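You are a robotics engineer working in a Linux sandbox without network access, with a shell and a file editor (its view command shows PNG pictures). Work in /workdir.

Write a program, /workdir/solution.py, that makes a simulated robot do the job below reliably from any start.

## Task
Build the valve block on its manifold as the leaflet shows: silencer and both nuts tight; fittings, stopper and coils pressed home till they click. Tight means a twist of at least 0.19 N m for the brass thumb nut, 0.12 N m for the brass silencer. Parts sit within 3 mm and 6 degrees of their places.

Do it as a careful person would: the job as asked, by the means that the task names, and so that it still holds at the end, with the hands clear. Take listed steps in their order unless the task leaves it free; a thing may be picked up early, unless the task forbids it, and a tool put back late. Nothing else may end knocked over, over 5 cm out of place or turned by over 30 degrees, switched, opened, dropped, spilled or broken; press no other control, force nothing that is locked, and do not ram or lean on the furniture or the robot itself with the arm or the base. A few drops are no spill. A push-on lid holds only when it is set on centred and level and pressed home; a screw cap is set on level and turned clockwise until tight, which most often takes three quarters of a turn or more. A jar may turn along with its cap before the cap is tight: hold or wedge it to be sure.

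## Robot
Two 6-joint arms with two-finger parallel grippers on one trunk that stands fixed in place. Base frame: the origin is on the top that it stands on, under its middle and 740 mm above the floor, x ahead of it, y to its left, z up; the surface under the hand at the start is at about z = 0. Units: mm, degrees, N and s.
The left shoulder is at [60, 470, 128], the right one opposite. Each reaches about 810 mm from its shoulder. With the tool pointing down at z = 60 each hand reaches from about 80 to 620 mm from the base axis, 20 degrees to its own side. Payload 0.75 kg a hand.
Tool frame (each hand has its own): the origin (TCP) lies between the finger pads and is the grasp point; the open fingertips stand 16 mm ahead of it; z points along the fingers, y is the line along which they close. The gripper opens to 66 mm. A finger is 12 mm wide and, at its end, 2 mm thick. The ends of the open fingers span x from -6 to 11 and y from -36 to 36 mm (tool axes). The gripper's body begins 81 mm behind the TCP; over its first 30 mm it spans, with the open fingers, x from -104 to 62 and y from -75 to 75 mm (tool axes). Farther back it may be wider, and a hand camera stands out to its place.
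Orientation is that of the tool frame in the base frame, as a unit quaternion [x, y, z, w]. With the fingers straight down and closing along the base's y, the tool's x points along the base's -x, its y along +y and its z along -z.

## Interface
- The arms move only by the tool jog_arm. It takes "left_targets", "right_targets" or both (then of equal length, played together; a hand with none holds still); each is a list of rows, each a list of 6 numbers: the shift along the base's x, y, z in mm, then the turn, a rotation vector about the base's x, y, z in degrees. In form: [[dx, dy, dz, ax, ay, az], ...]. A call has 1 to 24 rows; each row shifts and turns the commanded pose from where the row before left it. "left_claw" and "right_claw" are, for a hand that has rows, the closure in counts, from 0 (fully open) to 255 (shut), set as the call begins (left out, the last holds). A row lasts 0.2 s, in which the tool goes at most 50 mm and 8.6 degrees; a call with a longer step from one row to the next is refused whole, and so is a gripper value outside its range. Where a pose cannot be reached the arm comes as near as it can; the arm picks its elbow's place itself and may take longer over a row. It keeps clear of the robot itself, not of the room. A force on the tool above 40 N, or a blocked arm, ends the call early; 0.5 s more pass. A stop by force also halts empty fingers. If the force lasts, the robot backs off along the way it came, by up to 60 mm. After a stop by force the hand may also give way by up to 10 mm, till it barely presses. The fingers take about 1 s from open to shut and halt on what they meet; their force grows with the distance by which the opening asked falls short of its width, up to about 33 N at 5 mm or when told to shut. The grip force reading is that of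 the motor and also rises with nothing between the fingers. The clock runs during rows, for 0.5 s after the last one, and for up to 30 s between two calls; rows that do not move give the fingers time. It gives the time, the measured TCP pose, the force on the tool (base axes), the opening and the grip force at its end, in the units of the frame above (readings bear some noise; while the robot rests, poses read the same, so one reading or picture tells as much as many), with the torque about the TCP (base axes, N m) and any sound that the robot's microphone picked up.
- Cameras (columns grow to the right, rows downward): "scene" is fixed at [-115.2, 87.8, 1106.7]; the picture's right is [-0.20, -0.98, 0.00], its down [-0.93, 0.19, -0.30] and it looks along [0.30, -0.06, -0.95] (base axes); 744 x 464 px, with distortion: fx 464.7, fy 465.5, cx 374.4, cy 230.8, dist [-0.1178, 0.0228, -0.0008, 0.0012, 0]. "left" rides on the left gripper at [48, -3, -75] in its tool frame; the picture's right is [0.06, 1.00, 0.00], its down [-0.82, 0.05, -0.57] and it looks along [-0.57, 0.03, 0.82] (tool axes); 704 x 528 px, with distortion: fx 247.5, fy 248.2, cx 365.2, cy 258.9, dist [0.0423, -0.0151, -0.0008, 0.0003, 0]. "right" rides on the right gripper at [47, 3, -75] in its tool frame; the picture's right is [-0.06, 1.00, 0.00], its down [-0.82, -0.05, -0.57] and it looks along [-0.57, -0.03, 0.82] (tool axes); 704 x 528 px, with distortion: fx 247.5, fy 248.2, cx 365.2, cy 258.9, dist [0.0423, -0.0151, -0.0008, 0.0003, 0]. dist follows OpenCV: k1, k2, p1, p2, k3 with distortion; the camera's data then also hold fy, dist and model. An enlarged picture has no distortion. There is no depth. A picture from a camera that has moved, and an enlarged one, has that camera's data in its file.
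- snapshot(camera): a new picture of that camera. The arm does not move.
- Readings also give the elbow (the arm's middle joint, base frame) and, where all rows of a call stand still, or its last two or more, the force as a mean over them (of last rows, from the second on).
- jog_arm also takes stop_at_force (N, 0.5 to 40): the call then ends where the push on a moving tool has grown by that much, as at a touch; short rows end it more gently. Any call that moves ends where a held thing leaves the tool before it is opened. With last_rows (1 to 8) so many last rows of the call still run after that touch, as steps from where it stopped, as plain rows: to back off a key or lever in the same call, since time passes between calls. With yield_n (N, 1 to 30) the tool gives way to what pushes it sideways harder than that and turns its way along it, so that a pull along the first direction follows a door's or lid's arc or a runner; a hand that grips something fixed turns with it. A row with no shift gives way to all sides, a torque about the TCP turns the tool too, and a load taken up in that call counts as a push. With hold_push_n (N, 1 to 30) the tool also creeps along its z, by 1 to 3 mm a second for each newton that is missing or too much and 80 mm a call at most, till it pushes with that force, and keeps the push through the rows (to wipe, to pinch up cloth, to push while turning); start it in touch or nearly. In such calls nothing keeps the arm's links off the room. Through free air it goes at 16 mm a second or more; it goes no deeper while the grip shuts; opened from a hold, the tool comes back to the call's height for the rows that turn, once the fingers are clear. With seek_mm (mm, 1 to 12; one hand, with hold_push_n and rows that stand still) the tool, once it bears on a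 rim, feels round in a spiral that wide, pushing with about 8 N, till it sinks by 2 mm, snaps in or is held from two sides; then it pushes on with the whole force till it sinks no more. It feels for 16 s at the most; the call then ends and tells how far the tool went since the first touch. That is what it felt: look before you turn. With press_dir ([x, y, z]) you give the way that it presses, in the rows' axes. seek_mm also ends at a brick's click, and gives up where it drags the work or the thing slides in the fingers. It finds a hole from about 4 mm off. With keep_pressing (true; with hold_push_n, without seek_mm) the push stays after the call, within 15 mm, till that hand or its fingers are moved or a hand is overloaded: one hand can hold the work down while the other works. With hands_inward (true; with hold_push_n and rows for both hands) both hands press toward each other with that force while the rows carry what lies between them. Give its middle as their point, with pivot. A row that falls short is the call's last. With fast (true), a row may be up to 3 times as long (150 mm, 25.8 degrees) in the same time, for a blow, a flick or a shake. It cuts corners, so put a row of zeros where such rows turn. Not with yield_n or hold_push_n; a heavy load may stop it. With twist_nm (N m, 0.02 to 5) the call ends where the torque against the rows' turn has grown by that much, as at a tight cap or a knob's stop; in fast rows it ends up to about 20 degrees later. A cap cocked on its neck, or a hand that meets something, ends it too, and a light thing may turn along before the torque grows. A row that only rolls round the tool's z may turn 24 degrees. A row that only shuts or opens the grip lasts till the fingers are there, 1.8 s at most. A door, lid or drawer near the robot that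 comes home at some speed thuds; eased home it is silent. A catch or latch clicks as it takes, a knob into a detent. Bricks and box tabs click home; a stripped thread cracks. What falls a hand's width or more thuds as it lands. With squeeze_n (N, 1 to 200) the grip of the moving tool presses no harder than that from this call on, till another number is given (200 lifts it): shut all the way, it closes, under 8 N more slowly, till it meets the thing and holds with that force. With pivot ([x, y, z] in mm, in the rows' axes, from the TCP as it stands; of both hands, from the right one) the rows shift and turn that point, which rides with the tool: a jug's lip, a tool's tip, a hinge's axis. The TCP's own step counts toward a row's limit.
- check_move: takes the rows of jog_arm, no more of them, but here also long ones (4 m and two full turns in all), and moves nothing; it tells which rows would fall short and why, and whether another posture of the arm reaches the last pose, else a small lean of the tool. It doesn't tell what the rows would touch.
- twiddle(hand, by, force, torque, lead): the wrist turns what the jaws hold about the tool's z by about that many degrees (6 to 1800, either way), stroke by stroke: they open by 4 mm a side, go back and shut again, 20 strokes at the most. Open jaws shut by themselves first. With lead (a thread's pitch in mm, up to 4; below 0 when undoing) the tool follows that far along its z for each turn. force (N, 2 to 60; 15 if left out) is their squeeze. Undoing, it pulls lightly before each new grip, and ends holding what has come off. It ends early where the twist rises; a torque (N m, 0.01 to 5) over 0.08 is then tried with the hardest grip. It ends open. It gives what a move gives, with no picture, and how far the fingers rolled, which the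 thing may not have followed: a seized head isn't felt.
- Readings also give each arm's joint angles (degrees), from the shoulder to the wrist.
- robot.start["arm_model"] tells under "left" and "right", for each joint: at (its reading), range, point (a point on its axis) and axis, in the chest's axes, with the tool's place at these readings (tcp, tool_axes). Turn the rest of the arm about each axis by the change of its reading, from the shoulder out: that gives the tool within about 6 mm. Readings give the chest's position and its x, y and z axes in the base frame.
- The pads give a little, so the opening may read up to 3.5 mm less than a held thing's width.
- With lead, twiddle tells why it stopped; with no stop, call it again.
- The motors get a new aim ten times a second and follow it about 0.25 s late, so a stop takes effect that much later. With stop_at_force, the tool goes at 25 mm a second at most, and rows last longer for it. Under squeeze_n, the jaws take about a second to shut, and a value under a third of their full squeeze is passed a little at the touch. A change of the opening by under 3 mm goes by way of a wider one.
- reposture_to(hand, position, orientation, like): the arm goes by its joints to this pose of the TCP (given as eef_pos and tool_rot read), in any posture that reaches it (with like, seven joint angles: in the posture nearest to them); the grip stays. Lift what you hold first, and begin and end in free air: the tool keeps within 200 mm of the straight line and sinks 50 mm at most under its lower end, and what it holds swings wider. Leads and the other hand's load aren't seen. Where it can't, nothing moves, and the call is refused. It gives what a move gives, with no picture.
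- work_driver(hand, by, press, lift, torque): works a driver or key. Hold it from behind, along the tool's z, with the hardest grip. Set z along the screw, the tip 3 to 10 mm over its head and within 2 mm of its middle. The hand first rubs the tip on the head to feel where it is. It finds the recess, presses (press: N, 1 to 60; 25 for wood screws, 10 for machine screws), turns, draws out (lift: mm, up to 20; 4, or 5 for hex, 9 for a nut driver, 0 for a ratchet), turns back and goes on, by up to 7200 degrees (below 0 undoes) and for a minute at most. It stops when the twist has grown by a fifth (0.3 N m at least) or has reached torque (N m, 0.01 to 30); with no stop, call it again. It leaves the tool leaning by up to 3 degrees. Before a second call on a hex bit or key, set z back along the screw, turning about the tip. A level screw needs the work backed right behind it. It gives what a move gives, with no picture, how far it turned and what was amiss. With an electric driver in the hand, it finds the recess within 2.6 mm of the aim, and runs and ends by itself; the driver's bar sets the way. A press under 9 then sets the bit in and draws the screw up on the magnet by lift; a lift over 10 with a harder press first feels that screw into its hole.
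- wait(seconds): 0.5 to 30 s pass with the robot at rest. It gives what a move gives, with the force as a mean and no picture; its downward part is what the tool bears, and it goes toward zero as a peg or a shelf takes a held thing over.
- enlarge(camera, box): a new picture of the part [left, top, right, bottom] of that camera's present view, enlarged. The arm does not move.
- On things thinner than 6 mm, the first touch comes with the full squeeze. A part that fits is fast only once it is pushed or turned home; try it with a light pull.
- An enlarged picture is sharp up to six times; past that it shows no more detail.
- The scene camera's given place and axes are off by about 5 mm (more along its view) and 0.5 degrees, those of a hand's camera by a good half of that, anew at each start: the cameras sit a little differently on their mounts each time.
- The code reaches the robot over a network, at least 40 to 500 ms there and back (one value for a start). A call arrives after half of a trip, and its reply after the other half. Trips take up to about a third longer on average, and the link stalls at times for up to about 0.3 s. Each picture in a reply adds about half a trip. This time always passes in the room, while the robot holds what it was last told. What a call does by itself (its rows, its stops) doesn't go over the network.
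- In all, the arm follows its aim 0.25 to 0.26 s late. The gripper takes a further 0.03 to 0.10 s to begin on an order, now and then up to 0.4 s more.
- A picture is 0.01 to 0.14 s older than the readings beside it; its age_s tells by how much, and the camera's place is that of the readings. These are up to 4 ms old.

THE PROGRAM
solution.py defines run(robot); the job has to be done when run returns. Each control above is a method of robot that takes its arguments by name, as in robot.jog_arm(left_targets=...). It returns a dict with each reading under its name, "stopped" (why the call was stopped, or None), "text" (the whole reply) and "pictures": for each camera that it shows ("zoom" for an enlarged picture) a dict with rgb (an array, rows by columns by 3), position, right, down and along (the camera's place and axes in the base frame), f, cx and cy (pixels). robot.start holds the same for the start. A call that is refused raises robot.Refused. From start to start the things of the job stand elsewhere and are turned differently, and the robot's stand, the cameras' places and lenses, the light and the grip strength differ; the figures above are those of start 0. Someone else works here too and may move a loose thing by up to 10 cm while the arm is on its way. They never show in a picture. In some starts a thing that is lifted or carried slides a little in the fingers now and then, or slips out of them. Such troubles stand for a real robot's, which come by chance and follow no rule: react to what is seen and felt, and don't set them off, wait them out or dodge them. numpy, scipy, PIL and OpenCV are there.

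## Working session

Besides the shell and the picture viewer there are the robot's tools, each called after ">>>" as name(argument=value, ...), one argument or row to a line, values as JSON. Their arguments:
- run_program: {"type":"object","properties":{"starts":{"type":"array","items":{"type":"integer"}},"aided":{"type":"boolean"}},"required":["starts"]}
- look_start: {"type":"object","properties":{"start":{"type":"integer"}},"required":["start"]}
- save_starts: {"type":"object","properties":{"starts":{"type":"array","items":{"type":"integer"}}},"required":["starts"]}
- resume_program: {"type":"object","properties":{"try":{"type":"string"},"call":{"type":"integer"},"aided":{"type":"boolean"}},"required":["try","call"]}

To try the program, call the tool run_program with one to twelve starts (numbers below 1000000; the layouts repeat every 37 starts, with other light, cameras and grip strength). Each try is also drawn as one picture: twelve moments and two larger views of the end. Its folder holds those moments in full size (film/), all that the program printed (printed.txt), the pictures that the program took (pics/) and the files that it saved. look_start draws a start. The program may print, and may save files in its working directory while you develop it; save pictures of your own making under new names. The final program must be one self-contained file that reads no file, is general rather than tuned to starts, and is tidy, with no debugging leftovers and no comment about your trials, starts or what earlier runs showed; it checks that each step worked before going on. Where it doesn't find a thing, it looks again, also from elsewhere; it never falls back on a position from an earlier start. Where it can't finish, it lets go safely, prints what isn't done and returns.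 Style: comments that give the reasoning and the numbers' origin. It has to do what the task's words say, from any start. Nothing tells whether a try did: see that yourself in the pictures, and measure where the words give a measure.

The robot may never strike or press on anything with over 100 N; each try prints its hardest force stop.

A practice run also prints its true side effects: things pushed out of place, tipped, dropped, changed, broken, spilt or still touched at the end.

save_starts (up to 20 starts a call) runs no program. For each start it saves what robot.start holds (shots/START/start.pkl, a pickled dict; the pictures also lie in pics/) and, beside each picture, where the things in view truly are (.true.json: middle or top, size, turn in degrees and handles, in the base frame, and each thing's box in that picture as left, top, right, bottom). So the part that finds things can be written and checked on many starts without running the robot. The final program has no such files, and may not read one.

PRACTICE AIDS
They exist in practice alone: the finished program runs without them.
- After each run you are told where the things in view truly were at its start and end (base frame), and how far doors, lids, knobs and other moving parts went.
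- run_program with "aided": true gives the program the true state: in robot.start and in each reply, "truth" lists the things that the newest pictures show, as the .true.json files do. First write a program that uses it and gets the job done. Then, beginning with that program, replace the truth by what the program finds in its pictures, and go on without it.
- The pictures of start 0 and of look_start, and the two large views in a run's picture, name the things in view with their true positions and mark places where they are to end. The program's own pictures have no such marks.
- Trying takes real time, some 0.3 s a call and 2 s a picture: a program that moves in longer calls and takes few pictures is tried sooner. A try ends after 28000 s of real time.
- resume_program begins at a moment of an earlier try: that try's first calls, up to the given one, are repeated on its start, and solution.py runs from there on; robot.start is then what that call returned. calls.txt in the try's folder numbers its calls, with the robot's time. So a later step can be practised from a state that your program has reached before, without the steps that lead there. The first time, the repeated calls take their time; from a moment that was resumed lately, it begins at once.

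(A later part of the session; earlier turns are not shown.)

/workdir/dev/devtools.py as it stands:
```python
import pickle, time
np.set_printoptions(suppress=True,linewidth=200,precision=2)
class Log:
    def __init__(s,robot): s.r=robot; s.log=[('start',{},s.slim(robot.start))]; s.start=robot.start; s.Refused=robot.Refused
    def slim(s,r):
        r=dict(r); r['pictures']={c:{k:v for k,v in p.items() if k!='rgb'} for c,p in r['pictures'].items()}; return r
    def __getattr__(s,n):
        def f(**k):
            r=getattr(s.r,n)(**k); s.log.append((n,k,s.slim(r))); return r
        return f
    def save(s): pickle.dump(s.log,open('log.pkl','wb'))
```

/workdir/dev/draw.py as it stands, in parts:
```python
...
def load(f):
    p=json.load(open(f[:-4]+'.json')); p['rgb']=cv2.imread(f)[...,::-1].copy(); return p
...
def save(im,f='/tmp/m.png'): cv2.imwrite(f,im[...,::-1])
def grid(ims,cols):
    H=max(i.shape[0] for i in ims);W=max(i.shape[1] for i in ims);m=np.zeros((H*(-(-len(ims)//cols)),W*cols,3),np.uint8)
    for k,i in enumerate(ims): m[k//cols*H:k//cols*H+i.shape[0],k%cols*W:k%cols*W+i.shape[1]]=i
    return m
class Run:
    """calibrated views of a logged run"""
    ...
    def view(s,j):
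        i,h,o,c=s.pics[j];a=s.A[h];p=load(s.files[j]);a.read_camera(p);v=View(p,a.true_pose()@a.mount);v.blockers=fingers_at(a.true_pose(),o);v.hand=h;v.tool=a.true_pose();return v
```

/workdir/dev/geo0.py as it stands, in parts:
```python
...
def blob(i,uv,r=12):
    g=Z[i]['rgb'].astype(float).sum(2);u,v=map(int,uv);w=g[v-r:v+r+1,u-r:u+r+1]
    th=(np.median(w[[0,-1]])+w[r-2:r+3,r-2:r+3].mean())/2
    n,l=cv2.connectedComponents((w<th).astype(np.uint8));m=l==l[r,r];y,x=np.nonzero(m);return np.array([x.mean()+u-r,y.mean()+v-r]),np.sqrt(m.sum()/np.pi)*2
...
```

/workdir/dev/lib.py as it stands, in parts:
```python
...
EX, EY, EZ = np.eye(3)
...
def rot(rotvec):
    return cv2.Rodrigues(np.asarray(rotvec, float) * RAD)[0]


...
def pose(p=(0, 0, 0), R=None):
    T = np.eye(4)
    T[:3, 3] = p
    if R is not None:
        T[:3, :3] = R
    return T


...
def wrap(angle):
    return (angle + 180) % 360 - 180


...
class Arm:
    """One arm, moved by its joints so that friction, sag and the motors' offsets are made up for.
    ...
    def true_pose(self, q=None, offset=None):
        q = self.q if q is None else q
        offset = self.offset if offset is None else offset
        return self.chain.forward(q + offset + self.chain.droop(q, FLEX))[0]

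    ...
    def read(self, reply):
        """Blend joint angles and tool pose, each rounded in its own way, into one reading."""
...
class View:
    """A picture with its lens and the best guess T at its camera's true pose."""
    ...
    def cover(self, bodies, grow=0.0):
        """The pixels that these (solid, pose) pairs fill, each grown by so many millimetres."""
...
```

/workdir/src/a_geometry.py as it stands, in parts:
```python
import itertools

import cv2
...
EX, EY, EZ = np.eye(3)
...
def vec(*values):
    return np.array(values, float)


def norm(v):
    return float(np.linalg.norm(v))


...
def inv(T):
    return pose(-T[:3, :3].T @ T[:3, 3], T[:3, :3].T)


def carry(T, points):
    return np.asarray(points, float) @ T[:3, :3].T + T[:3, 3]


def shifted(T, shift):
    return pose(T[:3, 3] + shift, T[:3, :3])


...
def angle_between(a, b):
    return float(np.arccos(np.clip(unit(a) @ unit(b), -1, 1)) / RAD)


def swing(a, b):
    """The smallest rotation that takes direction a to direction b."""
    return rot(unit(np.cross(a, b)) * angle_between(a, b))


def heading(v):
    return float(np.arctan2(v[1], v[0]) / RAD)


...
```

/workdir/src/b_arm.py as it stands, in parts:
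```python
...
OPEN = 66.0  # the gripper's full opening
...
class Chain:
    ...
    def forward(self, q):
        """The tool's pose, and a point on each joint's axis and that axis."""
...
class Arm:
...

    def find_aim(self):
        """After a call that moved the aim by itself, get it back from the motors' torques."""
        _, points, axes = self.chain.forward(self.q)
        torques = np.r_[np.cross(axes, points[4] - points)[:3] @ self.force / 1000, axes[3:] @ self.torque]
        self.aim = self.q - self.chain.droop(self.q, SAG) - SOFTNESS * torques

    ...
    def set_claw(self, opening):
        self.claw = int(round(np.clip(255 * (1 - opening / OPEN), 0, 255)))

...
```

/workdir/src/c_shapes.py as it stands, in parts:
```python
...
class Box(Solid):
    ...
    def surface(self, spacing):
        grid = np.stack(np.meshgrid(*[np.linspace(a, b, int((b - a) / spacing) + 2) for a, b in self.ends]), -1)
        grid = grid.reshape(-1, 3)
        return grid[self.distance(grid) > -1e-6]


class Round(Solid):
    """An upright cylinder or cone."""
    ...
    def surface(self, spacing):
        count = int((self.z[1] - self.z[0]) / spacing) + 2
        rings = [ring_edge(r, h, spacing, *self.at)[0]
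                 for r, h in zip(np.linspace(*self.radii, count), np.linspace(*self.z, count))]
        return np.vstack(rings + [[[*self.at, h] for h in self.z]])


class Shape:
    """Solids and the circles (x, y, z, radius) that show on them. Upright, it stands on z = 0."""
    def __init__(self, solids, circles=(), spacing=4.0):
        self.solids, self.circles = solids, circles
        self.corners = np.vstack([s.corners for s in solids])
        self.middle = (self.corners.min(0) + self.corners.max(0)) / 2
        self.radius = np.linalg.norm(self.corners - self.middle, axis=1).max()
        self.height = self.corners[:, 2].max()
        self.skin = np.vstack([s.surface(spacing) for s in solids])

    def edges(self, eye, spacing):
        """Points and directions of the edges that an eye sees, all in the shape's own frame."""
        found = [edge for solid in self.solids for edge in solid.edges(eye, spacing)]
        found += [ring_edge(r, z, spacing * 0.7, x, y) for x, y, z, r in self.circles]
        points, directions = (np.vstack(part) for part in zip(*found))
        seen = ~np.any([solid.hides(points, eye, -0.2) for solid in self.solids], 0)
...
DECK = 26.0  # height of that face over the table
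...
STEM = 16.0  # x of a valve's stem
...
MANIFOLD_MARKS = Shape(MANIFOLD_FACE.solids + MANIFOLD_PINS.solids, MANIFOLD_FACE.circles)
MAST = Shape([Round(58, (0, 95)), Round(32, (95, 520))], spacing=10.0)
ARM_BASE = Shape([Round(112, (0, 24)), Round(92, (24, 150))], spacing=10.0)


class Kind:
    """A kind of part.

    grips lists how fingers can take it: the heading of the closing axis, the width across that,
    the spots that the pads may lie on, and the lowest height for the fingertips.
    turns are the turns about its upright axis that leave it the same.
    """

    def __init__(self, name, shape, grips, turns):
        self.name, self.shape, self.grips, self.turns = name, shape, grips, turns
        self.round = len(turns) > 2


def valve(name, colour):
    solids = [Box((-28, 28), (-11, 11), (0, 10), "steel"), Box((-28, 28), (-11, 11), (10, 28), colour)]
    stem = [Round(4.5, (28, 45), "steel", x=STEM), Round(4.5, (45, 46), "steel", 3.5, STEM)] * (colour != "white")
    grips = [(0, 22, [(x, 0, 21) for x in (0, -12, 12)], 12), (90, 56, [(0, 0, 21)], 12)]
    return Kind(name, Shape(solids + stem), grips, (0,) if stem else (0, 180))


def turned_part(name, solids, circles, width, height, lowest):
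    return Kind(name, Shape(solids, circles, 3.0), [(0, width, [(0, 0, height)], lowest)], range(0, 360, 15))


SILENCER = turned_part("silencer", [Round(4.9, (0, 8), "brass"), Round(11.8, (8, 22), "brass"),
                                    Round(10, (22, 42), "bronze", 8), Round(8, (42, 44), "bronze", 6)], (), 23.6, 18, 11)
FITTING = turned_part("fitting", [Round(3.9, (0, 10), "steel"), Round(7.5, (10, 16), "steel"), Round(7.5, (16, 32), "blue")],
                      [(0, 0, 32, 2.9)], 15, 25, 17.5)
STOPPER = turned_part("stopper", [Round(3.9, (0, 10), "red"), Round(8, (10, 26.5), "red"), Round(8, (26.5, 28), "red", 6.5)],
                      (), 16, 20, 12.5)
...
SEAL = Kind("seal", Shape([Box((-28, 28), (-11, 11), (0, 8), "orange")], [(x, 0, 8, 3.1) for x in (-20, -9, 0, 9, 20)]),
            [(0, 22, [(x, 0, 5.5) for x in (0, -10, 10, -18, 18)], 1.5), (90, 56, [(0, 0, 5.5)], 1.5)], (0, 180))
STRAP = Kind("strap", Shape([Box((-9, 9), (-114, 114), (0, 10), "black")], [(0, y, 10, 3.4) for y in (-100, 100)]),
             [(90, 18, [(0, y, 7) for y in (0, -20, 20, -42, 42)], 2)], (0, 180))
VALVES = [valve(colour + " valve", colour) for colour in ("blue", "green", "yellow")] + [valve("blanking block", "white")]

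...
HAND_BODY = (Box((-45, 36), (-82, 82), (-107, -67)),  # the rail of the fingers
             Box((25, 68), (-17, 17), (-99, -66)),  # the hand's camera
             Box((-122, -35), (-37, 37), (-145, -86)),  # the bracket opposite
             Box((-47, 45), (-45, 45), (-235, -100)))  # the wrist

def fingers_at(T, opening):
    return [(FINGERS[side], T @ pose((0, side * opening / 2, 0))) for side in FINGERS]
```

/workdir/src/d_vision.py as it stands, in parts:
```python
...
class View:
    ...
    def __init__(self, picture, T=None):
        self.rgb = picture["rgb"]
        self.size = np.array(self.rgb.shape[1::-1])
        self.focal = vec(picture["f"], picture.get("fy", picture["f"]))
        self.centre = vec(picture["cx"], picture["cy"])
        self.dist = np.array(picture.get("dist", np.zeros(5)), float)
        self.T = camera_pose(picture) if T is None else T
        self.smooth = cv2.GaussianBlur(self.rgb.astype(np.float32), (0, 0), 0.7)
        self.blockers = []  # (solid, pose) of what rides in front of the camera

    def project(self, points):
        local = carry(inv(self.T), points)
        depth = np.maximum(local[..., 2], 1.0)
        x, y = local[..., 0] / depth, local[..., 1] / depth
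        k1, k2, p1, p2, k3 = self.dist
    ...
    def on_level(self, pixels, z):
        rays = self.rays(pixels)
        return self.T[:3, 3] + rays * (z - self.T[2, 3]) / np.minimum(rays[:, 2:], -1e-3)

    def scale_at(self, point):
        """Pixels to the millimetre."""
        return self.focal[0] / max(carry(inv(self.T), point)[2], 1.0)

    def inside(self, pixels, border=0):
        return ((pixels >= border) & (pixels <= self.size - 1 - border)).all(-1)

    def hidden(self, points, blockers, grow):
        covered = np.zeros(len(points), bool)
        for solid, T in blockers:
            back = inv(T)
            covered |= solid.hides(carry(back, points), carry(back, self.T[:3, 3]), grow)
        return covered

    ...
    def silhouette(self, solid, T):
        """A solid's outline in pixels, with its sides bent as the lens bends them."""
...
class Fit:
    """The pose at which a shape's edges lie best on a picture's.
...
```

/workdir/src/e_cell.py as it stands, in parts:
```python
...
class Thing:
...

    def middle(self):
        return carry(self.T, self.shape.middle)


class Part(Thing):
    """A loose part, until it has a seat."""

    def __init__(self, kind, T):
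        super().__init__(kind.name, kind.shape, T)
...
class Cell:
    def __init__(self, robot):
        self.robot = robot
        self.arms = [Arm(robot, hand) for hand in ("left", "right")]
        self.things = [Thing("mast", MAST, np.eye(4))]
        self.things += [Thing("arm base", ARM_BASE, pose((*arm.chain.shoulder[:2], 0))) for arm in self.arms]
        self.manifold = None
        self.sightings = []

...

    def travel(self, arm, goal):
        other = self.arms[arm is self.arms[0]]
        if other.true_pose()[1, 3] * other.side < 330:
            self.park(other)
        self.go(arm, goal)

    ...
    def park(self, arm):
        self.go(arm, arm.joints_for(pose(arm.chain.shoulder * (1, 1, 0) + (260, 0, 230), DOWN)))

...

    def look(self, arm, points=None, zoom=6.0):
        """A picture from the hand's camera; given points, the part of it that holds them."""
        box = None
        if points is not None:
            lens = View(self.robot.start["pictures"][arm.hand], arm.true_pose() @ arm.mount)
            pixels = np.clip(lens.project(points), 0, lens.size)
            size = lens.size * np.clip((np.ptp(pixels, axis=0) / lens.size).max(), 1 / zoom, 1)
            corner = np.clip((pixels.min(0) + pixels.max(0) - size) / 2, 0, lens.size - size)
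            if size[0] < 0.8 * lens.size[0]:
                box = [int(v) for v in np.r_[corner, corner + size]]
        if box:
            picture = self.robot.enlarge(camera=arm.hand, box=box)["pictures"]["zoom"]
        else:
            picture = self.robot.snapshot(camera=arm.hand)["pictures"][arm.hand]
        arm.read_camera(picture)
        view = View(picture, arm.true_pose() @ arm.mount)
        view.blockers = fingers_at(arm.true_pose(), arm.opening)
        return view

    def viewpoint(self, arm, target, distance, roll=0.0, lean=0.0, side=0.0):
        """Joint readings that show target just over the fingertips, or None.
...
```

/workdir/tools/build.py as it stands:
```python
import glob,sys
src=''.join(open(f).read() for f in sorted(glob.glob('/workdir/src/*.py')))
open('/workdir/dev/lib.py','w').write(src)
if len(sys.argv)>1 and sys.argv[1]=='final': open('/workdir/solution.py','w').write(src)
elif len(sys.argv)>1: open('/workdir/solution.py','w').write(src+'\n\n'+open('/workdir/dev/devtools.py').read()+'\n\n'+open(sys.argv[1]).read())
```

View /tmp/m.png

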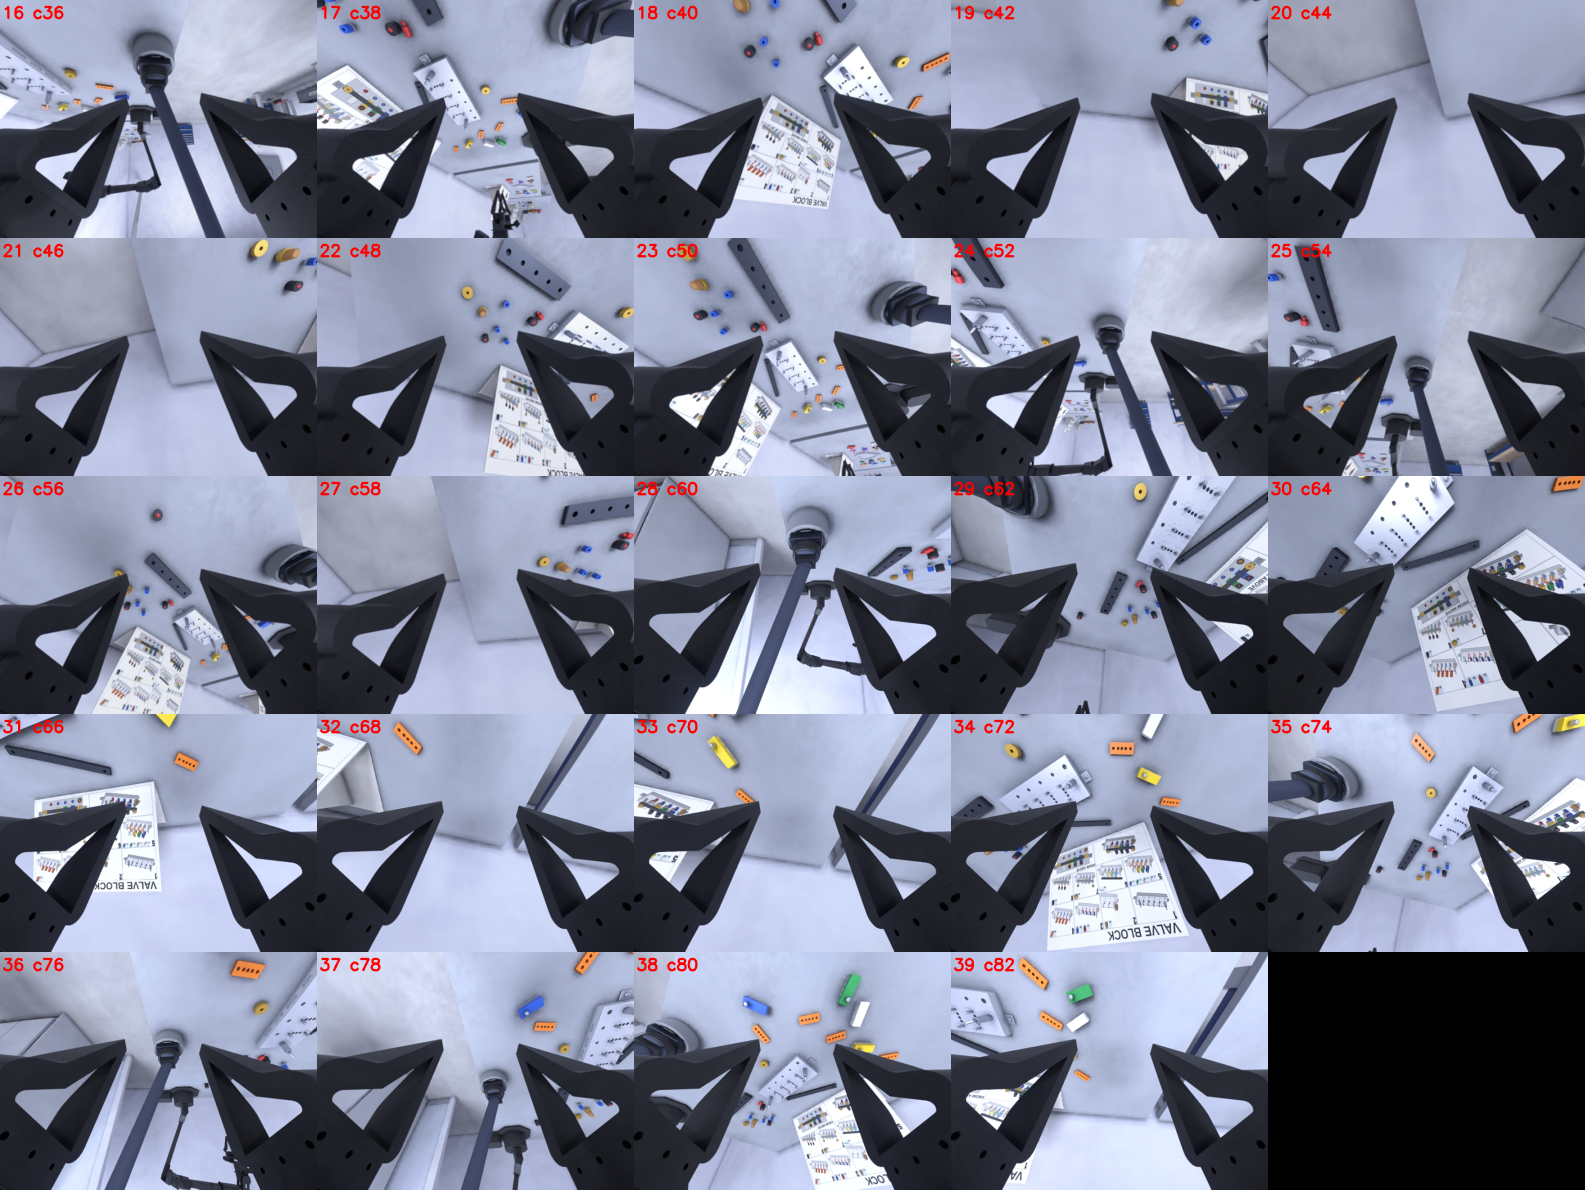

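View /workdir/start0/pics/000_scene.png

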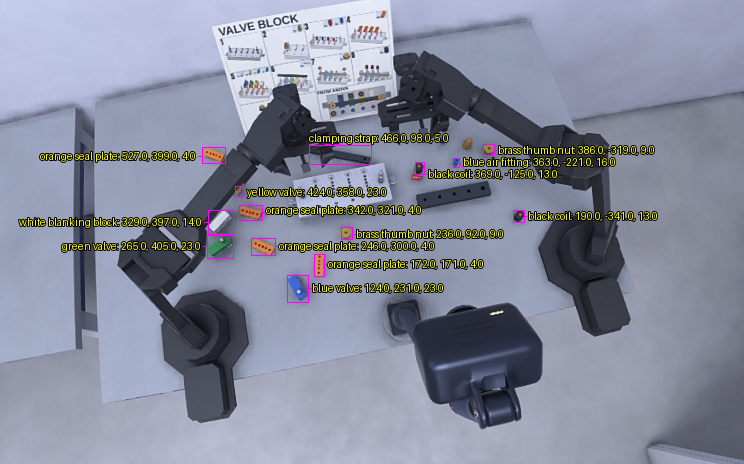

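```bash
cd /workdir && python3 - <<'EOF'
import re
p='src/c_shapes.py';s=open(p).read()
s=s.replace('''        self.skin = np.vstack([s.surface(spacing) for s in solids])
''','''        self.skin = np.vstack([s.surface(spacing) for s in solids])
        self.colours = sorted({s.colour for s in solids} - {None})

    def resting(self, R):
        """The pose, turned by R, that rests on z = 0 with its middle over the origin."""
        return pose((*-(R @ self.middle)[:2], -(self.corners @ R[2]).min()), R)
''')
s=s.replace('''MAST = Shape([Round(58, (0, 95)), Round(32, (95, 520))], spacing=10.0)
ARM_BASE = Shape([Round(112, (0, 24)), Round(92, (24, 150))], spacing=10.0)
''','''MAST_FOOT = Shape([Round(60, (0, 95))], spacing=8.0)
MAST = Shape([Round(45, (0, 80)), Round(30, (80, 900))], spacing=12.0)
MAST_POSE = pose((0, 0, 95), rot(EY * -19))
ARM_BASE = Shape([Round(112, (0, 24)), Round(92, (24, 150))], spacing=10.0)
# The leaflet is an A3 sheet on a stand that leans back by 30 degrees; its frame is on the table.
LEAFLET = Shape([Box((-1, 0), (-210, 210), (0, 297))], spacing=100.0)
LEAFLET_LEAN = pose((0, 0, 7), rot(EY * 30))
STAND = Shape([Box((-8, 12), (-219, 219), (-6, 307))], spacing=10.0)
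STAND_FOOT = Shape([Box((0, 175), (-219, 219), (0, 12))], spacing=12.0)
''')
s=s.replace(', "steel"','').replace('Round(4.5, (45, 46), 3.5, STEM)','Round(4.5, (45, 46), None, 3.5, STEM)')
s=s.replace('''    turns are the turns about its upright axis that leave it the same.
    """

    def __init__(self, name, shape, grips, turns):
        self.name, self.shape, self.grips, self.turns = name, shape, grips, turns
        self.round = len(turns) > 2
''','''    turns are the turns about its upright axis that leave it the same; tumbles are the other ways
    in which it can come to rest, as turns from upright.
    """

    def __init__(self, name, shape, grips, turns, tumbles=()):
        self.name, self.shape, self.grips, self.turns = name, shape, grips, turns
        self.round = len(turns) > 2
        self.rests = [shape.resting(rot(turn)) for turn in [(0, 0, 0), *tumbles]]
''')
s=s.replace('''    return Kind(name, Shape(solids + stem), grips, (0,) if stem else (0, 180))
''','''    tumbles = [(90, 0, 0), (0, 90, 0)] + ([(-90, 0, 0), (0, -90, 0), (0, 203, 0)] if stem else [(180, 0, 0)])
    return Kind(name, Shape(solids + stem), grips, (0,) if stem else (0, 180), tumbles)
''')
s=s.replace('''range(0, 360, 15))
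''','''range(0, 360, 15),
                [(0, 90, 0), (0, 180, 0)])
''')
s=s.replace('''(90, 56, [(0, 0, 5.5)], 1.5)], (0, 180))''','''(90, 56, [(0, 0, 5.5)], 1.5)], (0, 180), [(90, 0, 0)])''')
s=s.replace('''for y in (0, -20, 20, -42, 42)], 2)], (0, 180))
''','''for y in (0, -20, 20, -42, 42)], 2)], (0, 180), [(0, 90, 0)])
RACK = Kind("rack", Shape([Box((-19, 19), (-96, 96), (0, 13), "black")], [(0, y, 13, 4.2) for y in range(-76, 77, 38)]), [], (0, 180))
''')
open(p,'w').write(s)
EOF
grep -n "Round(4.5" src/c_shapes.py; python3 tools/build.py; cd dev; cat > e23.py <<'EOF'
from draw import *
import sys
HUES = {"red": (0, 15), "orange": (25, 14), "bronze": (33, 15), "brass": (43, 16), "yellow": (52, 14), "green": (131, 40), "blue": (221, 28)}
def ramp(x, zero, one): return np.clip((x - zero) / (one - zero), 0, 1)
TABLE=Box((-70,700),(-650,610),(0,1))
def tints(view,table):
    small=cv2.resize(view.smooth,None,fx=.125,fy=.125,interpolation=cv2.INTER_AREA)+1
    bare=cv2.resize(table.astype(np.float32),None,fx=.125,fy=.125,interpolation=cv2.INTER_AREA)>.9
    grey=np.median(small[bare],0);ground=grey
    sig=max(40*view.focal[0]/view.T[2,3]/8,2)
    for _ in range(4):
        w=(bare*np.exp(-(abs(np.log(small/ground)).max(-1)/.2)**2)).astype(np.float32)
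        ground=(cv2.GaussianBlur(small*w[...,None],(0,0),sig)+.01*grey)/(cv2.GaussianBlur(w,(0,0),sig)[...,None]+.01)
    rel=view.smooth/cv2.resize(ground.astype(np.float32),tuple(view.size))
    h,s,v=cv2.split(cv2.cvtColor(rel,cv2.COLOR_RGB2HSV))
    vivid=ramp(s,.18,.32)*ramp(v*s,.08,.16)
    m={n:vivid*np.exp(-(wrap(h-c)/w)**4) for n,(c,w) in HUES.items()}
    m['black']=ramp(v,.75,.5)*(1-vivid);m['white']=ramp(rel.min(-1),1.06,1.18)
    return m,rel,grey
COL=dict(red=(255,0,0),orange=(255,120,0),brass=(170,170,0),yellow=(255,255,0),green=(0,255,0),blue=(0,0,255),black=(0,0,0),white=(255,255,255))
ims=[]
for s in map(int,sys.argv[1:]):
  for cam in ('left','right'):
    st=pickle.load(open(f'/workdir/shots/{s}/start.pkl','rb'));v=View(st['pictures'][cam]);a=Arm(type('R',(),dict(start=st)),cam)
    table=v.cover([(TABLE,np.eye(4))])&~v.cover(fingers_at(a.true_pose(),66),2)
    m,rel,grey=tints(v,table);im=np.zeros(v.rgb.shape)+128
    for n,c in COL.items(): im+=(np.array(c)-im)*m[n][...,None]
    im[~table]=(120,60,120);print(s,cam,grey)
    ims+= [v.rgb[:230],im[:230].astype(np.uint8)]
save(cv2.resize(grid(ims,4),None,fx=.65,fy=.65,interpolation=cv2.INTER_AREA))
EOF
python3 e23.py 1 2 3 4 6 7 8 9
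```

```text
165:    stem = [Round(4.5, (28, 45), x=STEM), Round(4.5, (45, 46), None, 3.5, STEM)] * (colour != "white")
1 left [214.87 190.55 199.76]
1 right [177.39 174.88 194.39]
2 left [163.49 161.   173.29]
2 right [103.75  98.54 107.42]
3 left [152.14 143.52 151.4 ]
3 right [110.91 114.76 128.69]
4 left [153.69 153.68 165.98]
4 right [142.91 143.35 151.6 ]
6 left [147.89 136.57 141.75]
6 right [130.12 121.64 126.9 ]
7 left [155.35 149.87 156.85]
7 right [126.01 119.19 125.13]
8 left [165.59 161.49 172.28]
8 right [137.78 136.73 148.52]
9 left [167.89 158.62 177.19]
9 right [178.78 177.7  197.56]
```

View /tmp/m.png

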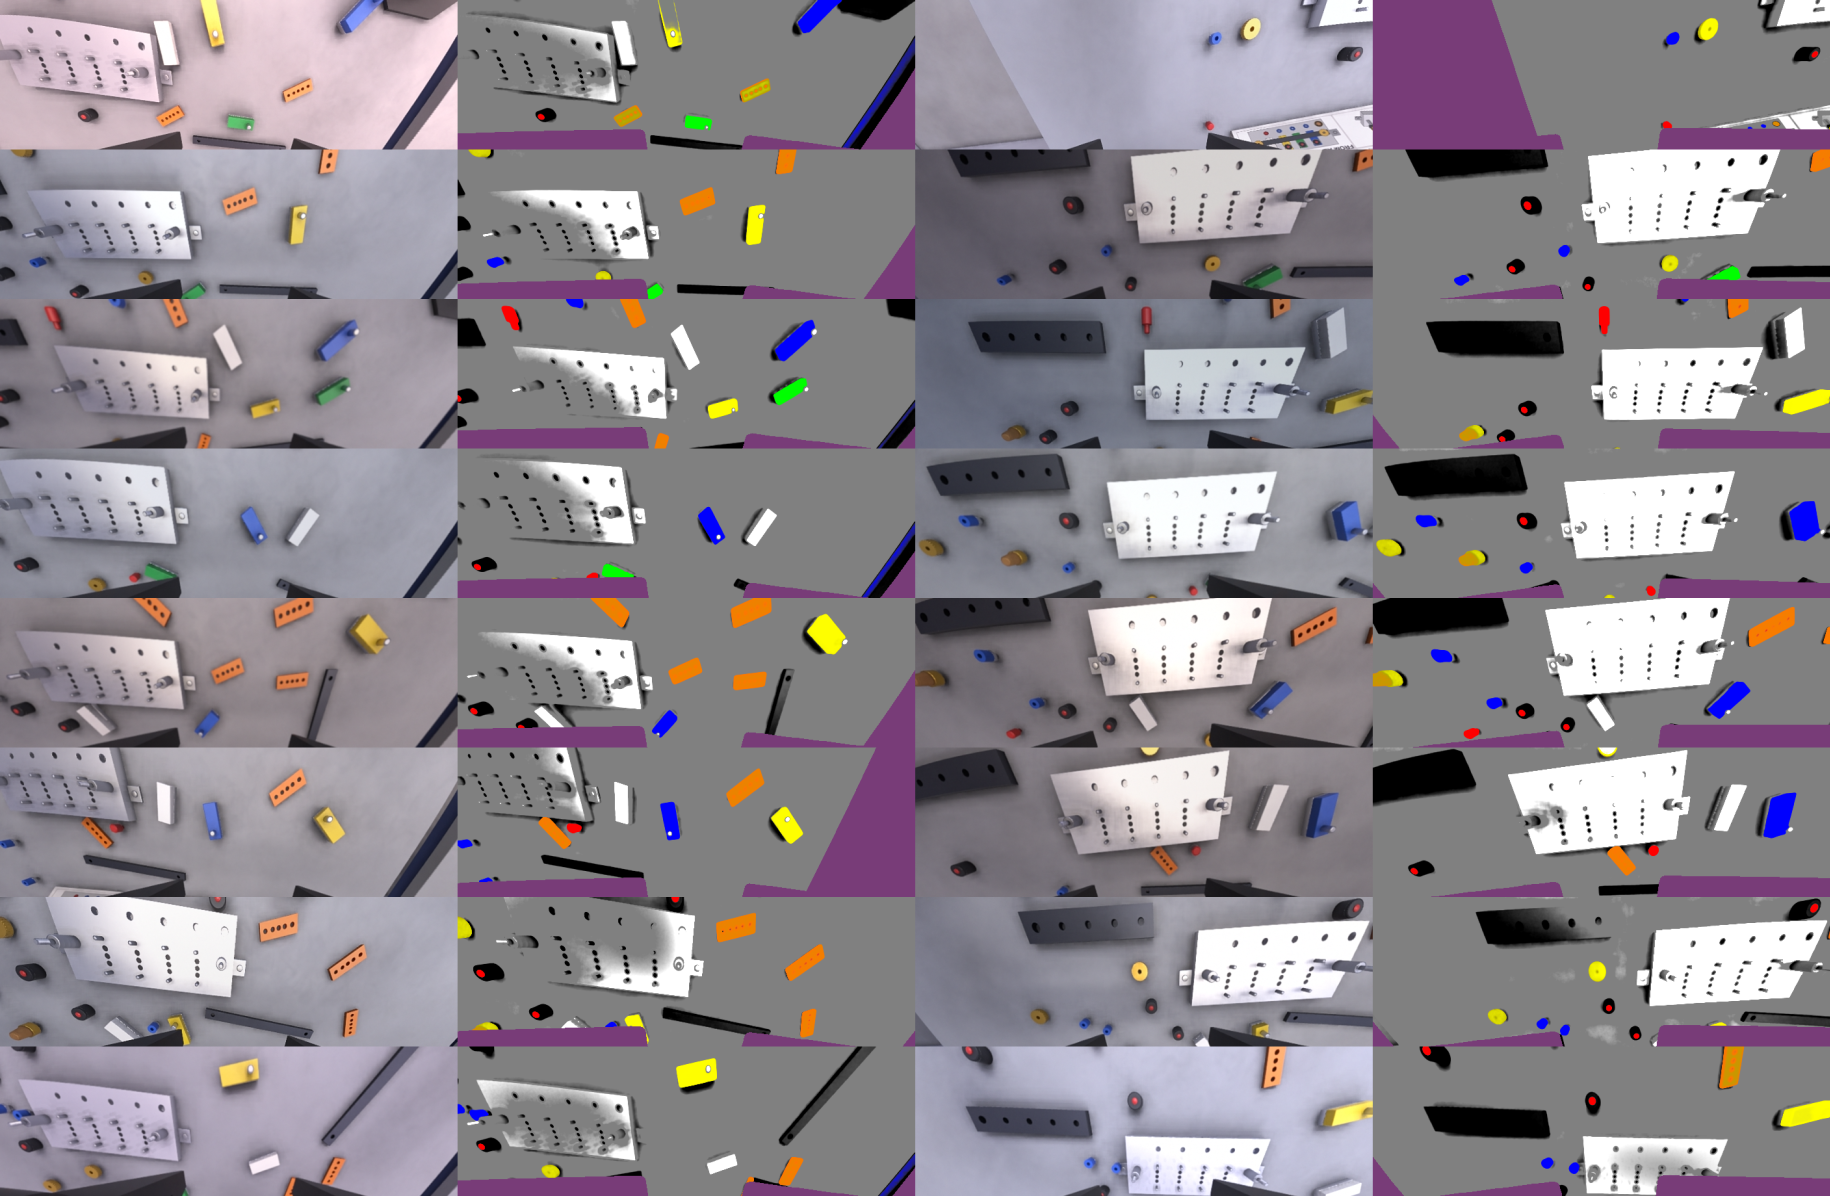

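```bash
cd /workdir && git init -q 2>/dev/null; mv src/f_plan.py src/g_plan.py; cat > src/f_find.py <<'EOF'


# ----------------------------------------------------------------------------------------------
# Finding the loose parts by their colours and shapes
# ----------------------------------------------------------------------------------------------

# Hue and its tolerance, in degrees, once the table's grey is divided out.
HUES = {"red": (0, 15), "orange": (25, 14), "bronze": (33, 15), "brass": (43, 16), "yellow": (52, 14),
        "green": (131, 40), "blue": (221, 28)}
WARM = ("orange", "bronze", "brass", "yellow")  # these overlap, so a blob of one may be any of them
FAMILIES = (WARM, ("red",), ("green",), ("blue",), ("black",), ("white",))
TABLE = Box((-75, 700), (-650, 610), (0, 30))  # the part of the table that the arms can reach


def ramp(x, zero, one):
    return np.clip((x - zero) / (one - zero), 0, 1)


def disc(diameter):
    return cv2.getStructuringElement(cv2.MORPH_ELLIPSE, (int(diameter) | 1,) * 2)


def stacked(view, shape, T):
    """(colour, outline in pixels) of a shape's solids, the farthest first."""
    height, layers = carry(inv(T), view.T[:3, 3])[2], []
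    for solid in sorted(shape.solids, key=lambda s: -abs(s.middle[2] - height)):
        outline = view.silhouette(solid, T)
        if outline is not None and solid.colour == "white":  # only its lit top is brighter than the table
            corners = carry(T, solid.corners)
            top = view.project(corners[np.argsort(corners[:, 2])[4:]]).astype(np.float32)
            layers += [(None, outline), ("white", cv2.convexHull(top)[:, 0])]
        elif outline is not None:
            layers.append((solid.colour, outline))
    return layers


def fill(canvas, polygon, value):
    cv2.fillPoly(canvas, [np.rint(polygon * 16).astype(np.int32)], value, cv2.LINE_8, 4)


class Tints:
    """How much each pixel of a view looks like each of the parts' colours, from 0 to 1.

    clear marks the pixels that show the table or what is on it, not the robot or the leaflet.
    """

    def __init__(self, view, scenery, things, grey=None):
        self.view = view
        self.clear = view.cover([(TABLE, np.eye(4))]) & ~view.cover(view.blockers, 1.0) & ~view.cover(scenery, 3.0)
        self.scale = view.focal[0] / max(view.T[2, 3], 60)  # about so many pixels to the millimetre
        bare = self.clear & ~view.cover([body for thing in things for body in thing.bodies()], 4.0)
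        shade = view.smooth / self.ground(bare, grey)
        hue, saturation, value = cv2.split(cv2.cvtColor(shade, cv2.COLOR_RGB2HSV))
        vivid = ramp(saturation, 0.18, 0.32) * ramp(value * saturation, 0.08, 0.16)
        glare = ramp(view.smooth[..., 0], 232, 250)  # where red is clipped, warm hues drift toward green
        self.maps = {"black": ramp(value, 0.8, 0.55) * (1 - vivid), "white": ramp(shade.min(-1), 1.05, 1.17)}
        for colour, (middle, width) in HUES.items():
            off = wrap(hue - middle)
            off = np.where((off > 0) & (colour in WARM), off * (1 - 0.6 * glare), off)
            self.maps[colour] = vivid * np.exp(-np.square(np.square(off / width)))
        self.maps = {colour: (image * self.clear).astype(np.float32) for colour, image in self.maps.items()}

    def ground(self, bare, grey):
        """The table's colour under every pixel: a smooth mean of the pixels that are near it."""
        small = cv2.resize(self.view.smooth, None, fx=0.125, fy=0.125, interpolation=cv2.INTER_AREA) + 1
        bare = cv2.resize(bare.astype(np.float32), small.shape[1::-1], interpolation=cv2.INTER_AREA) > 0.9
        enough = bare.mean() > 0.05 or grey is None and bare.any()
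        ground = self.grey = np.median(small[bare], 0) if enough else np.median(small, (0, 1)) if grey is None else grey
        blur = float(np.clip(6 * self.scale, 3, 20))
        for _ in range(4):
            weight = (bare * np.exp(-(abs(np.log(small / ground)).max(-1) / 0.2) ** 2)).astype(np.float32)[..., None]
            ground = ((cv2.GaussianBlur(small * weight, (0, 0), blur) + 0.01 * self.grey)
                      / (cv2.GaussianBlur(weight, (0, 0), blur)[..., None] + 0.01))
        return cv2.resize(ground.astype(np.float32), tuple(self.view.size))

    def confirms(self, thing, others):
        """The share of a thing that should show, and the share of that which has its colour."""
        layers = stacked(self.view, thing.shape, thing.T)
        if not layers or not any(self.view.inside(outline).any() for _, outline in layers):
            return 0.0, 0.0
        canvas = np.zeros(self.clear.shape, np.uint8)
        for k, (_, outline) in enumerate(layers):
            fill(canvas, outline, k + 1)
        whole = cv2.contourArea(cv2.convexHull(np.vstack([outline for _, outline in layers]).astype(np.float32)))
        near = [other for other in others if norm(other.middle() - thing.middle()) < other.shape.radius + 70 and other is not thing]
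        bodies = [body for other in near for body in other.bodies() if other.middle()[2] > thing.T[2, 3] - 3]
        canvas[~self.clear | self.view.cover(bodies)] = 0
        seen = [cv2.dilate(self.maps[colour], disc(4 * self.scale))[canvas == k + 1]
                for k, (colour, _) in enumerate(layers) if colour]
        seen = np.concatenate(seen)
        return np.count_nonzero(canvas) / max(whole, 1), seen.mean() if len(seen) else 0.0

    def unexplained(self, things):
        """The maps without what the known things account for."""
        maps = {}
        for family in FAMILIES:
            bodies = [body for thing in things if thing.shows(family) for body in thing.bodies()]
            free = ~self.view.cover(bodies, 2.5 if family != ("white",) else 5.0)
            maps.update({colour: self.maps[colour] * free for colour in family})
        return maps

    def blobs(self, things):
        """(family, points on the table) of each patch of colour that no known thing explains."""
        maps, found = self.unexplained(things), []
        for family in FAMILIES:
            # Holes in the manifold and shadows' cores are black too, but narrower than any black part.
            least = {"black": 11, "white": 10}.get(family[0], 5)
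            mask = (np.max([maps[colour] for colour in family], 0) > 0.6).astype(np.uint8)
            mask = cv2.morphologyEx(mask, cv2.MORPH_OPEN, disc(least * self.scale * 0.9))
            for outline in cv2.findContours(mask, cv2.RETR_EXTERNAL, cv2.CHAIN_APPROX_NONE)[0]:
                points = self.view.on_level(outline[::3, 0], 15.0)
                if len(points) > 2:
                    found.append((family, points))
        return found

    def match(self, maps, shape, T, reach):
        """Slide a shape by up to reach (mm) to where its colours fit best: (likeness, pose).

        Likeness is the share of its coloured faces that have their colour, less the share of a
        narrow band round it that has the colour too.
        """
        view, middle = self.view, carry(T, shape.middle)
        cell = max(0.7, shape.radius / 45)
        zoom, at = 1 / (cell * view.scale_at(middle)), view.project(middle)
        layers = [(colour, (outline - at) * zoom) for colour, outline in stacked(view, shape, T)]
        if not layers:
            return -1.0, T
        half = np.minimum(np.ceil(np.max([abs(outline).max(0) for _, outline in layers], 0) + 4 / cell + 2), 300).astype(int)
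        canvas = np.zeros(2 * half[::-1] + 1, np.uint8)
        for colour, outline in layers:
            fill(canvas, outline + half, 2 + shape.colours.index(colour) if colour else 1)
        band = (cv2.dilate(canvas, disc(8 / cell)) > 0) & (cv2.dilate((canvas > 1).astype(np.uint8), disc(3)) == 0)
        masks = [canvas == 2 + k for k in range(len(shape.colours))]
        areas = np.array([mask.sum() for mask in masks]) + 1e-3
        shares, slide = np.sqrt(areas) / np.sqrt(areas).sum(), int(reach / cell)
        warp, likeness = np.c_[np.eye(2) * zoom, half + slide - at * zoom], 0
        for colour, mask, area, share in zip(shape.colours, masks, areas, shares):
            window = cv2.warpAffine(maps[colour], warp, tuple(2 * (half + slide) + 1))
            spill = 0.5 if colour == "black" else 1.0  # its own shadow lies round a black part
            pattern = share * (mask / area - spill * band / band.sum())
            likeness = likeness + cv2.matchTemplate(window, pattern.astype(np.float32), cv2.TM_CCORR)
        row, column = np.unravel_index(likeness.argmax(), likeness.shape)
        there = view.on_level(at + (vec(column, row) - slide) / zoom, middle[2])[0]
        return float(likeness.max()), shifted(T, there - middle)


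def fit_loose(view, kind, T, blockers, play=2.5):
    """Fit a part that rests at about T. A round one that lies may have tipped on to its thin end."""
    lying = kind.round and abs(T[2, 2]) < 0.5
    spin = 0.01 if kind.round and not lying else min(4.0, 120 * play / 2.5 / kind.shape.radius)
    along = rot(EZ * heading(T[:3, 2])) if lying else np.eye(3)
    pivot = inv(T) @ pose(carry(T, kind.shape.middle), along)
    return Fit(view, kind.shape, T, (play, play, 0.8, 0.3, 4 if lying else 0.3, spin), blockers, pivot)


class Finder:
    """Keeps the cell's list of loose parts true to what the hands' cameras show."""

    CELL = 20.0

    def __init__(self, cell, stock):
        self.cell, self.stock = cell, stock  # stock: how many there are of each kind
        grid = np.meshgrid(*[np.arange(a + 25, b - 20, self.CELL) for a, b in TABLE.ends[:2]], [15.0])
        self.spots = np.stack(grid, -1).reshape(-1, 3)
        self.doubt = np.ones(len(self.spots))  # how much each spot still wants looking at
        self.greys = {}

    def loose(self, kind=None):
        return [t for t in self.cell.things if isinstance(t, Part) and not t.seat and kind in (None, t.kind)]

    def missing(self, kind):
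        return self.stock[kind] - sum(isinstance(t, Part) and t.kind is kind for t in self.cell.things)

    def standing(self):
        """The manifold and the parts that are not in a hand."""
        held = [arm.held for arm in self.cell.arms]
        return [t for t in self.cell.things if t is self.cell.manifold or isinstance(t, Part) and t not in held]

    def tints(self, arm, view):
        scenery = [body for t in self.cell.things if not isinstance(t, Part) and t is not self.cell.manifold for body in t.bodies()]
        scenery += [body for other in self.cell.arms for body in other.bodies(other is not arm)]
        tints = Tints(view, scenery, self.standing(), self.greys.get(arm))
        self.greys[arm] = tints.grey
        return tints

    def suspect(self, point, radius, weight):
        self.doubt += weight * (np.linalg.norm((self.spots - point)[:, :2], axis=1) < radius)

    def forget(self, part):
        """A part is not where it was. Whoever moved it, it will not have gone much over 10 cm."""
        self.cell.things.remove(part)
        self.suspect(part.middle(), 130, 2.0)

    def observe(self, arm):
        """Take a wide picture, drop the parts that it belies and add those that it newly shows."""
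        view = self.cell.look(arm)
        tints = self.tints(arm, view)
        self.doubt[self.shown(view, self.cell.things)] *= 0.1
        for part in [part for part in self.loose() if part is not arm.held]:
            shown, agreement = tints.confirms(part, self.standing())
            if shown > 0.55 and agreement < 0.55 and view.scale_at(part.middle()) > 0.45:
                self.forget(part)
        tried = []
        while len(tried) < 24:
            blobs = [(family, points) for family, points in tints.blobs(self.standing())
                     if not any(family == other and norm(points.mean(0) - at) < 12 for other, at in tried)]
            if not blobs:
                break
            family, points = min(blobs, key=lambda blob: norm(blob[1].mean(0) - view.T[:3, 3]))
            tried.append((family, points.mean(0)))
            if any(self.missing(kind) > 0 or self.loose(kind) for kind in self.kinds_of(family)):
                self.examine(arm, tints, family, points)
        return tints

    def kinds_of(self, family):
        return [kind for kind in self.stock if set(kind.shape.colours) & set(family)]

    def examine(self, arm, wide, family, points):
        """Enlarge a blob and name the part that it is; if that fails, it is worth another look."""
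        middle, size = points.mean(0), np.linalg.norm(points - points.mean(0), axis=1).max()
        if size > 150 or abs(wide.view.T[:3, 3] - middle)[:2].max() > 1.5 * wide.view.T[2, 3]:
            return
        if wide.view.scale_at(middle) < 1.5:
            tints = self.tints(arm, self.cell.look(arm, around(middle, max(55, 1.4 * size))))
        else:
            tints = wide
        part = self.identify(tints, [kind for kind in self.kinds_of(family) if kind.shape.radius > 0.3 * min(size, 40)], middle, size)
        if part:
            self.cell.things.append(part)
        else:
            self.suspect(middle, size + 20, 0.3)

    def supports(self, kind, rest, middle):
        """Heights on which a part near middle may rest: the table, the manifold, the rack or its holes."""
        heights = [0.0]
        for thing in [self.cell.manifold] + self.loose(RACK):
            top, here = thing.shape.solids[0], carry(inv(thing.T), middle)
            if kind is not RACK and (abs(here - top.middle) < top.high - top.middle + 12)[:2].all():
                heights.append(thing.T[2, 3] + top.high[2])
                if kind in (SILENCER, FITTING, STOPPER) and rest is kind.rests[0]:
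                    heights.append(6.0 if thing is not self.cell.manifold else DECK - kind.shape.solids[0].z[1])
        return heights

    def identify(self, tints, kinds, middle, size):
        """The part of these kinds, however it lies, that explains a view best near middle; or None."""
        view, known = tints.view, self.standing()
        maps, pixel, trials = tints.unexplained(known), view.project(middle), []
        for kind in kinds:
            reach = min(max(size, kind.shape.radius - 0.6 * size) + 6, kind.shape.radius + size)
            step = 15 if kind.shape.radius < 50 else 4
            for rest in kind.rests:
                upright = abs(rest[2, 2]) > 0.9
                yaws = [0] if kind.round and upright else range(0, 180 if upright and 180 in kind.turns else 360, step)
                for height in self.supports(kind, rest, middle):
                    spot = view.on_level(pixel, height + carry(rest, kind.shape.middle)[2])[0]
                    found = [tints.match(maps, kind.shape, pose((*spot[:2], height), rot(EZ * yaw)) @ rest, reach) for yaw in yaws]
                    found.sort(key=lambda match: -match[0])
                    turned = [match for match in found if angle_between(match[1][:3, 0] + match[1][:3, 2], found[0][1][:3, 0] + found[0][1][:3, 2]) > 70]
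                    odd = 0.05 * (rest is not kind.rests[0]) + 0.03 * (height > 0)  # most parts stand on the table
                    trials += [(likeness - odd, odd, kind, T) for likeness, T in found[:1] + turned[:1]]
        trials.sort(key=lambda trial: -trial[0])
        best = (0.0, None)
        for likeness, odd, kind, T in trials[:6]:
            if likeness < max(0.4, trials[0][0] - 0.25):
                break
            blockers = [body for thing in known if norm(thing.middle() - middle) < thing.shape.radius + 80 for body in thing.bodies()]
            fit = fit_loose(view, kind, T, [(solid, at) for solid, at in blockers if carry(at, solid.high)[2] > T[2, 3] + 14])
            likeness = tints.match(maps, kind.shape, fit.T, 0)[0]
            pixels = view.project(carry(fit.T, kind.shape.skin))
            spots = np.clip(pixels.astype(int), 0, view.size - 1)
            whole = (view.inside(pixels) & tints.clear[spots[:, 1], spots[:, 0]]).mean()
            score = likeness + fit.support - odd
            self.cell.note(kind.name, likeness, fit.support, whole, fit.T)
            if score > best[0]:
                best = (score, Part(kind, fit.T) if likeness > 0.5 and fit.support > 0.45 and whole > 0.9 else None)
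        return best[1]

    def shown(self, view, things):
        """Which spots a view shows well, with room for a whole part round each."""
        eye = view.T[:3, 3]
        away = np.linalg.norm((self.spots - eye)[:, :2], axis=1)
        shown = (away < 1.1 * eye[2]) & (carry(inv(view.T), self.spots)[:, 2] > 60)
        tall = [body for thing in things if not isinstance(thing, Part) for body in thing.bodies()[:2]]
        for offset in ((25, 0, 0), (-25, 0, 0), (0, 25, 0), (0, -25, 0)):
            points = self.spots[shown] + offset
            shown[shown] = view.inside(view.project(points)) & ~view.hidden(points, view.blockers, 1.0)
        shown[shown] = ~view.hidden(self.spots[shown] + EZ * 15, tall, 0.0)
        return shown

    def search(self, kinds, tries=24):
        """Look from one place after another until all the parts of these kinds are known."""
        cell, options = self.cell, []
        if all(self.missing(kind) <= 0 for kind in kinds):
            return True
        for arm in cell.arms:
            for x, y, roll in itertools.product(range(20, 621, 100), range(-60, 561, 120), (-60, 0, 60)):
                goal = cell.viewpoint(arm, vec(x, y * arm.side, 0), 330, roll, -5)
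                if goal is not None:
                    options.append([arm, goal, self.shown(cell.lens(arm, goal, OPEN), cell.things), 1.0])
        for _ in range(tries):
            def worth(option):  # doubt cleared, for the time that it takes (about 25 joint degrees a second)
                arm, goal, shown, fresh = option
                return fresh * self.doubt[shown].sum() / (5 + abs(goal - arm.q).max() / 25 + 5 * cell.in_the_way(arm))

            option = max(options, key=worth)
            option[3] *= 0.05
            option[0].set_claw(OPEN)
            cell.travel(*option[:2])
            self.observe(option[0])
            if all(self.missing(kind) <= 0 for kind in kinds):
                return True
        return False
EOF
python3 - <<'EOF'
p='/workdir/src/e_cell.py';s=open(p).read()
s=s.replace('''    def middle(self):
        return carry(self.T, self.shape.middle)

''','''    def middle(self):
        return carry(self.T, self.shape.middle)

    def shows(self, colours):
        """Whether it has any of these colours; bare steel can shine white."""
        return bool(set(colours) & {solid.colour or "white" for solid in self.shape.solids})

''')
s=s.replace('''        self.things = [Thing("mast", MAST, np.eye(4))]
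''','''        self.things = [Thing("mast", MAST, MAST_POSE), Thing("mast's foot", MAST_FOOT, np.eye(4))]
''')
s=s.replace('''    def travel(self, arm, goal):
        other = self.arms[arm is self.arms[0]]
        if other.true_pose()[1, 3] * other.side < 330:
            self.park(other)
''','''    def other(self, arm):
        return self.arms[arm is self.arms[0]]

    def in_the_way(self, arm):
        """Whether the other hand is near the middle of the table."""
        return self.other(arm).true_pose()[1, 3] * arm.side > -330

    def travel(self, arm, goal):
        if self.in_the_way(arm):
            self.park(self.other(arm))
''')
s=s.replace('''    def look(self, arm, points=None, zoom=6.0):''','''    def lens(self, arm, q, opening):
        """A view with no picture: what the hand's camera would take in at the readings q."""
        view = View(dict(self.robot.start["pictures"][arm.hand], blank=True), arm.true_pose(q) @ arm.mount)
        view.blockers = fingers_at(arm.true_pose(q), opening)
        return view

    def note(self, *values):
        pass

    def look(self, arm, points=None, zoom=6.0):''')
s=s.replace('''            lens = View(self.robot.start["pictures"][arm.hand], arm.true_pose() @ arm.mount)
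''','''            lens = self.lens(arm, arm.q, arm.opening)
''')
open(p,'w').write(s)
p='/workdir/src/d_vision.py';s=open(p).read()
s=s.replace('''        self.smooth = cv2.GaussianBlur(self.rgb.astype(np.float32), (0, 0), 0.7)
        self.blockers = []  # (solid, pose) of what rides in front of the camera
''','''        self.blockers = []  # (solid, pose) of what rides in front of the camera

    @functools.cached_property
    def smooth(self):
        return cv2.GaussianBlur(self.rgb.astype(np.float32), (0, 0), 0.7)
''')
open(p,'w').write(s)
p='/workdir/src/e_cell.py';s=open(p).read()
s=s.replace('View(dict(self.robot.start["pictures"][arm.hand], blank=True), arm','View(self.robot.start["pictures"][arm.hand], arm')
open(p,'w').write(s)
p='/workdir/src/a_geometry.py';s=open(p).read()
s=s.replace('import itertools\n','import functools\nimport itertools\n')
s+='''

def around(point, radius):
    """The corners of a flat box about a point."""
    return point + np.array(list(itertools.product((-1, 1), (-1, 1), (-0.3, 0.3)))) * radius
'''
open(p,'w').write(s)
p='/workdir/src/b_arm.py';s=open(p).read()
s=s.replace('''    def find_aim(self):''','''    def bodies(self, with_hand):
        """The links, and the hand if asked for, as (solid, pose)."""
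        T, points, _ = self.chain.forward(self.q + self.offset)
        bodies = [(LINK, pose(a, swing(EZ, b - a))) for a, b in (points[1:3], points[2:5:2])]
        return bodies + (fingers_at(T, self.opening) + [(box, T) for box in HAND_BODY]) * with_hand

    def find_aim(self):''')
open(p,'w').write(s)
p='/workdir/src/c_shapes.py';s=open(p).read()
s=s.replace('''

def fingers_at(''','''LINK = Round(60, (-50, 360))  # generous for the upper arm and the forearm


def fingers_at(''')
open(p,'w').write(s)
EOF
python3 tools/build.py; cd dev; python3 - <<'EOF'
from draw import *
R=Run('008_start0');a=R.A['left'];print(a.chain.upper,a.chain.fore,a.chain.palm,a.chain.low,a.chain.high)
EOF
```

```text
305.9071427737509 300.02083261000394 199.74418639850322 [-175.01 -182.78   -9.22 -174.97 -105.03 -175.05] [174.99  -8.78 166.78 175.03 125.97 174.95]
```

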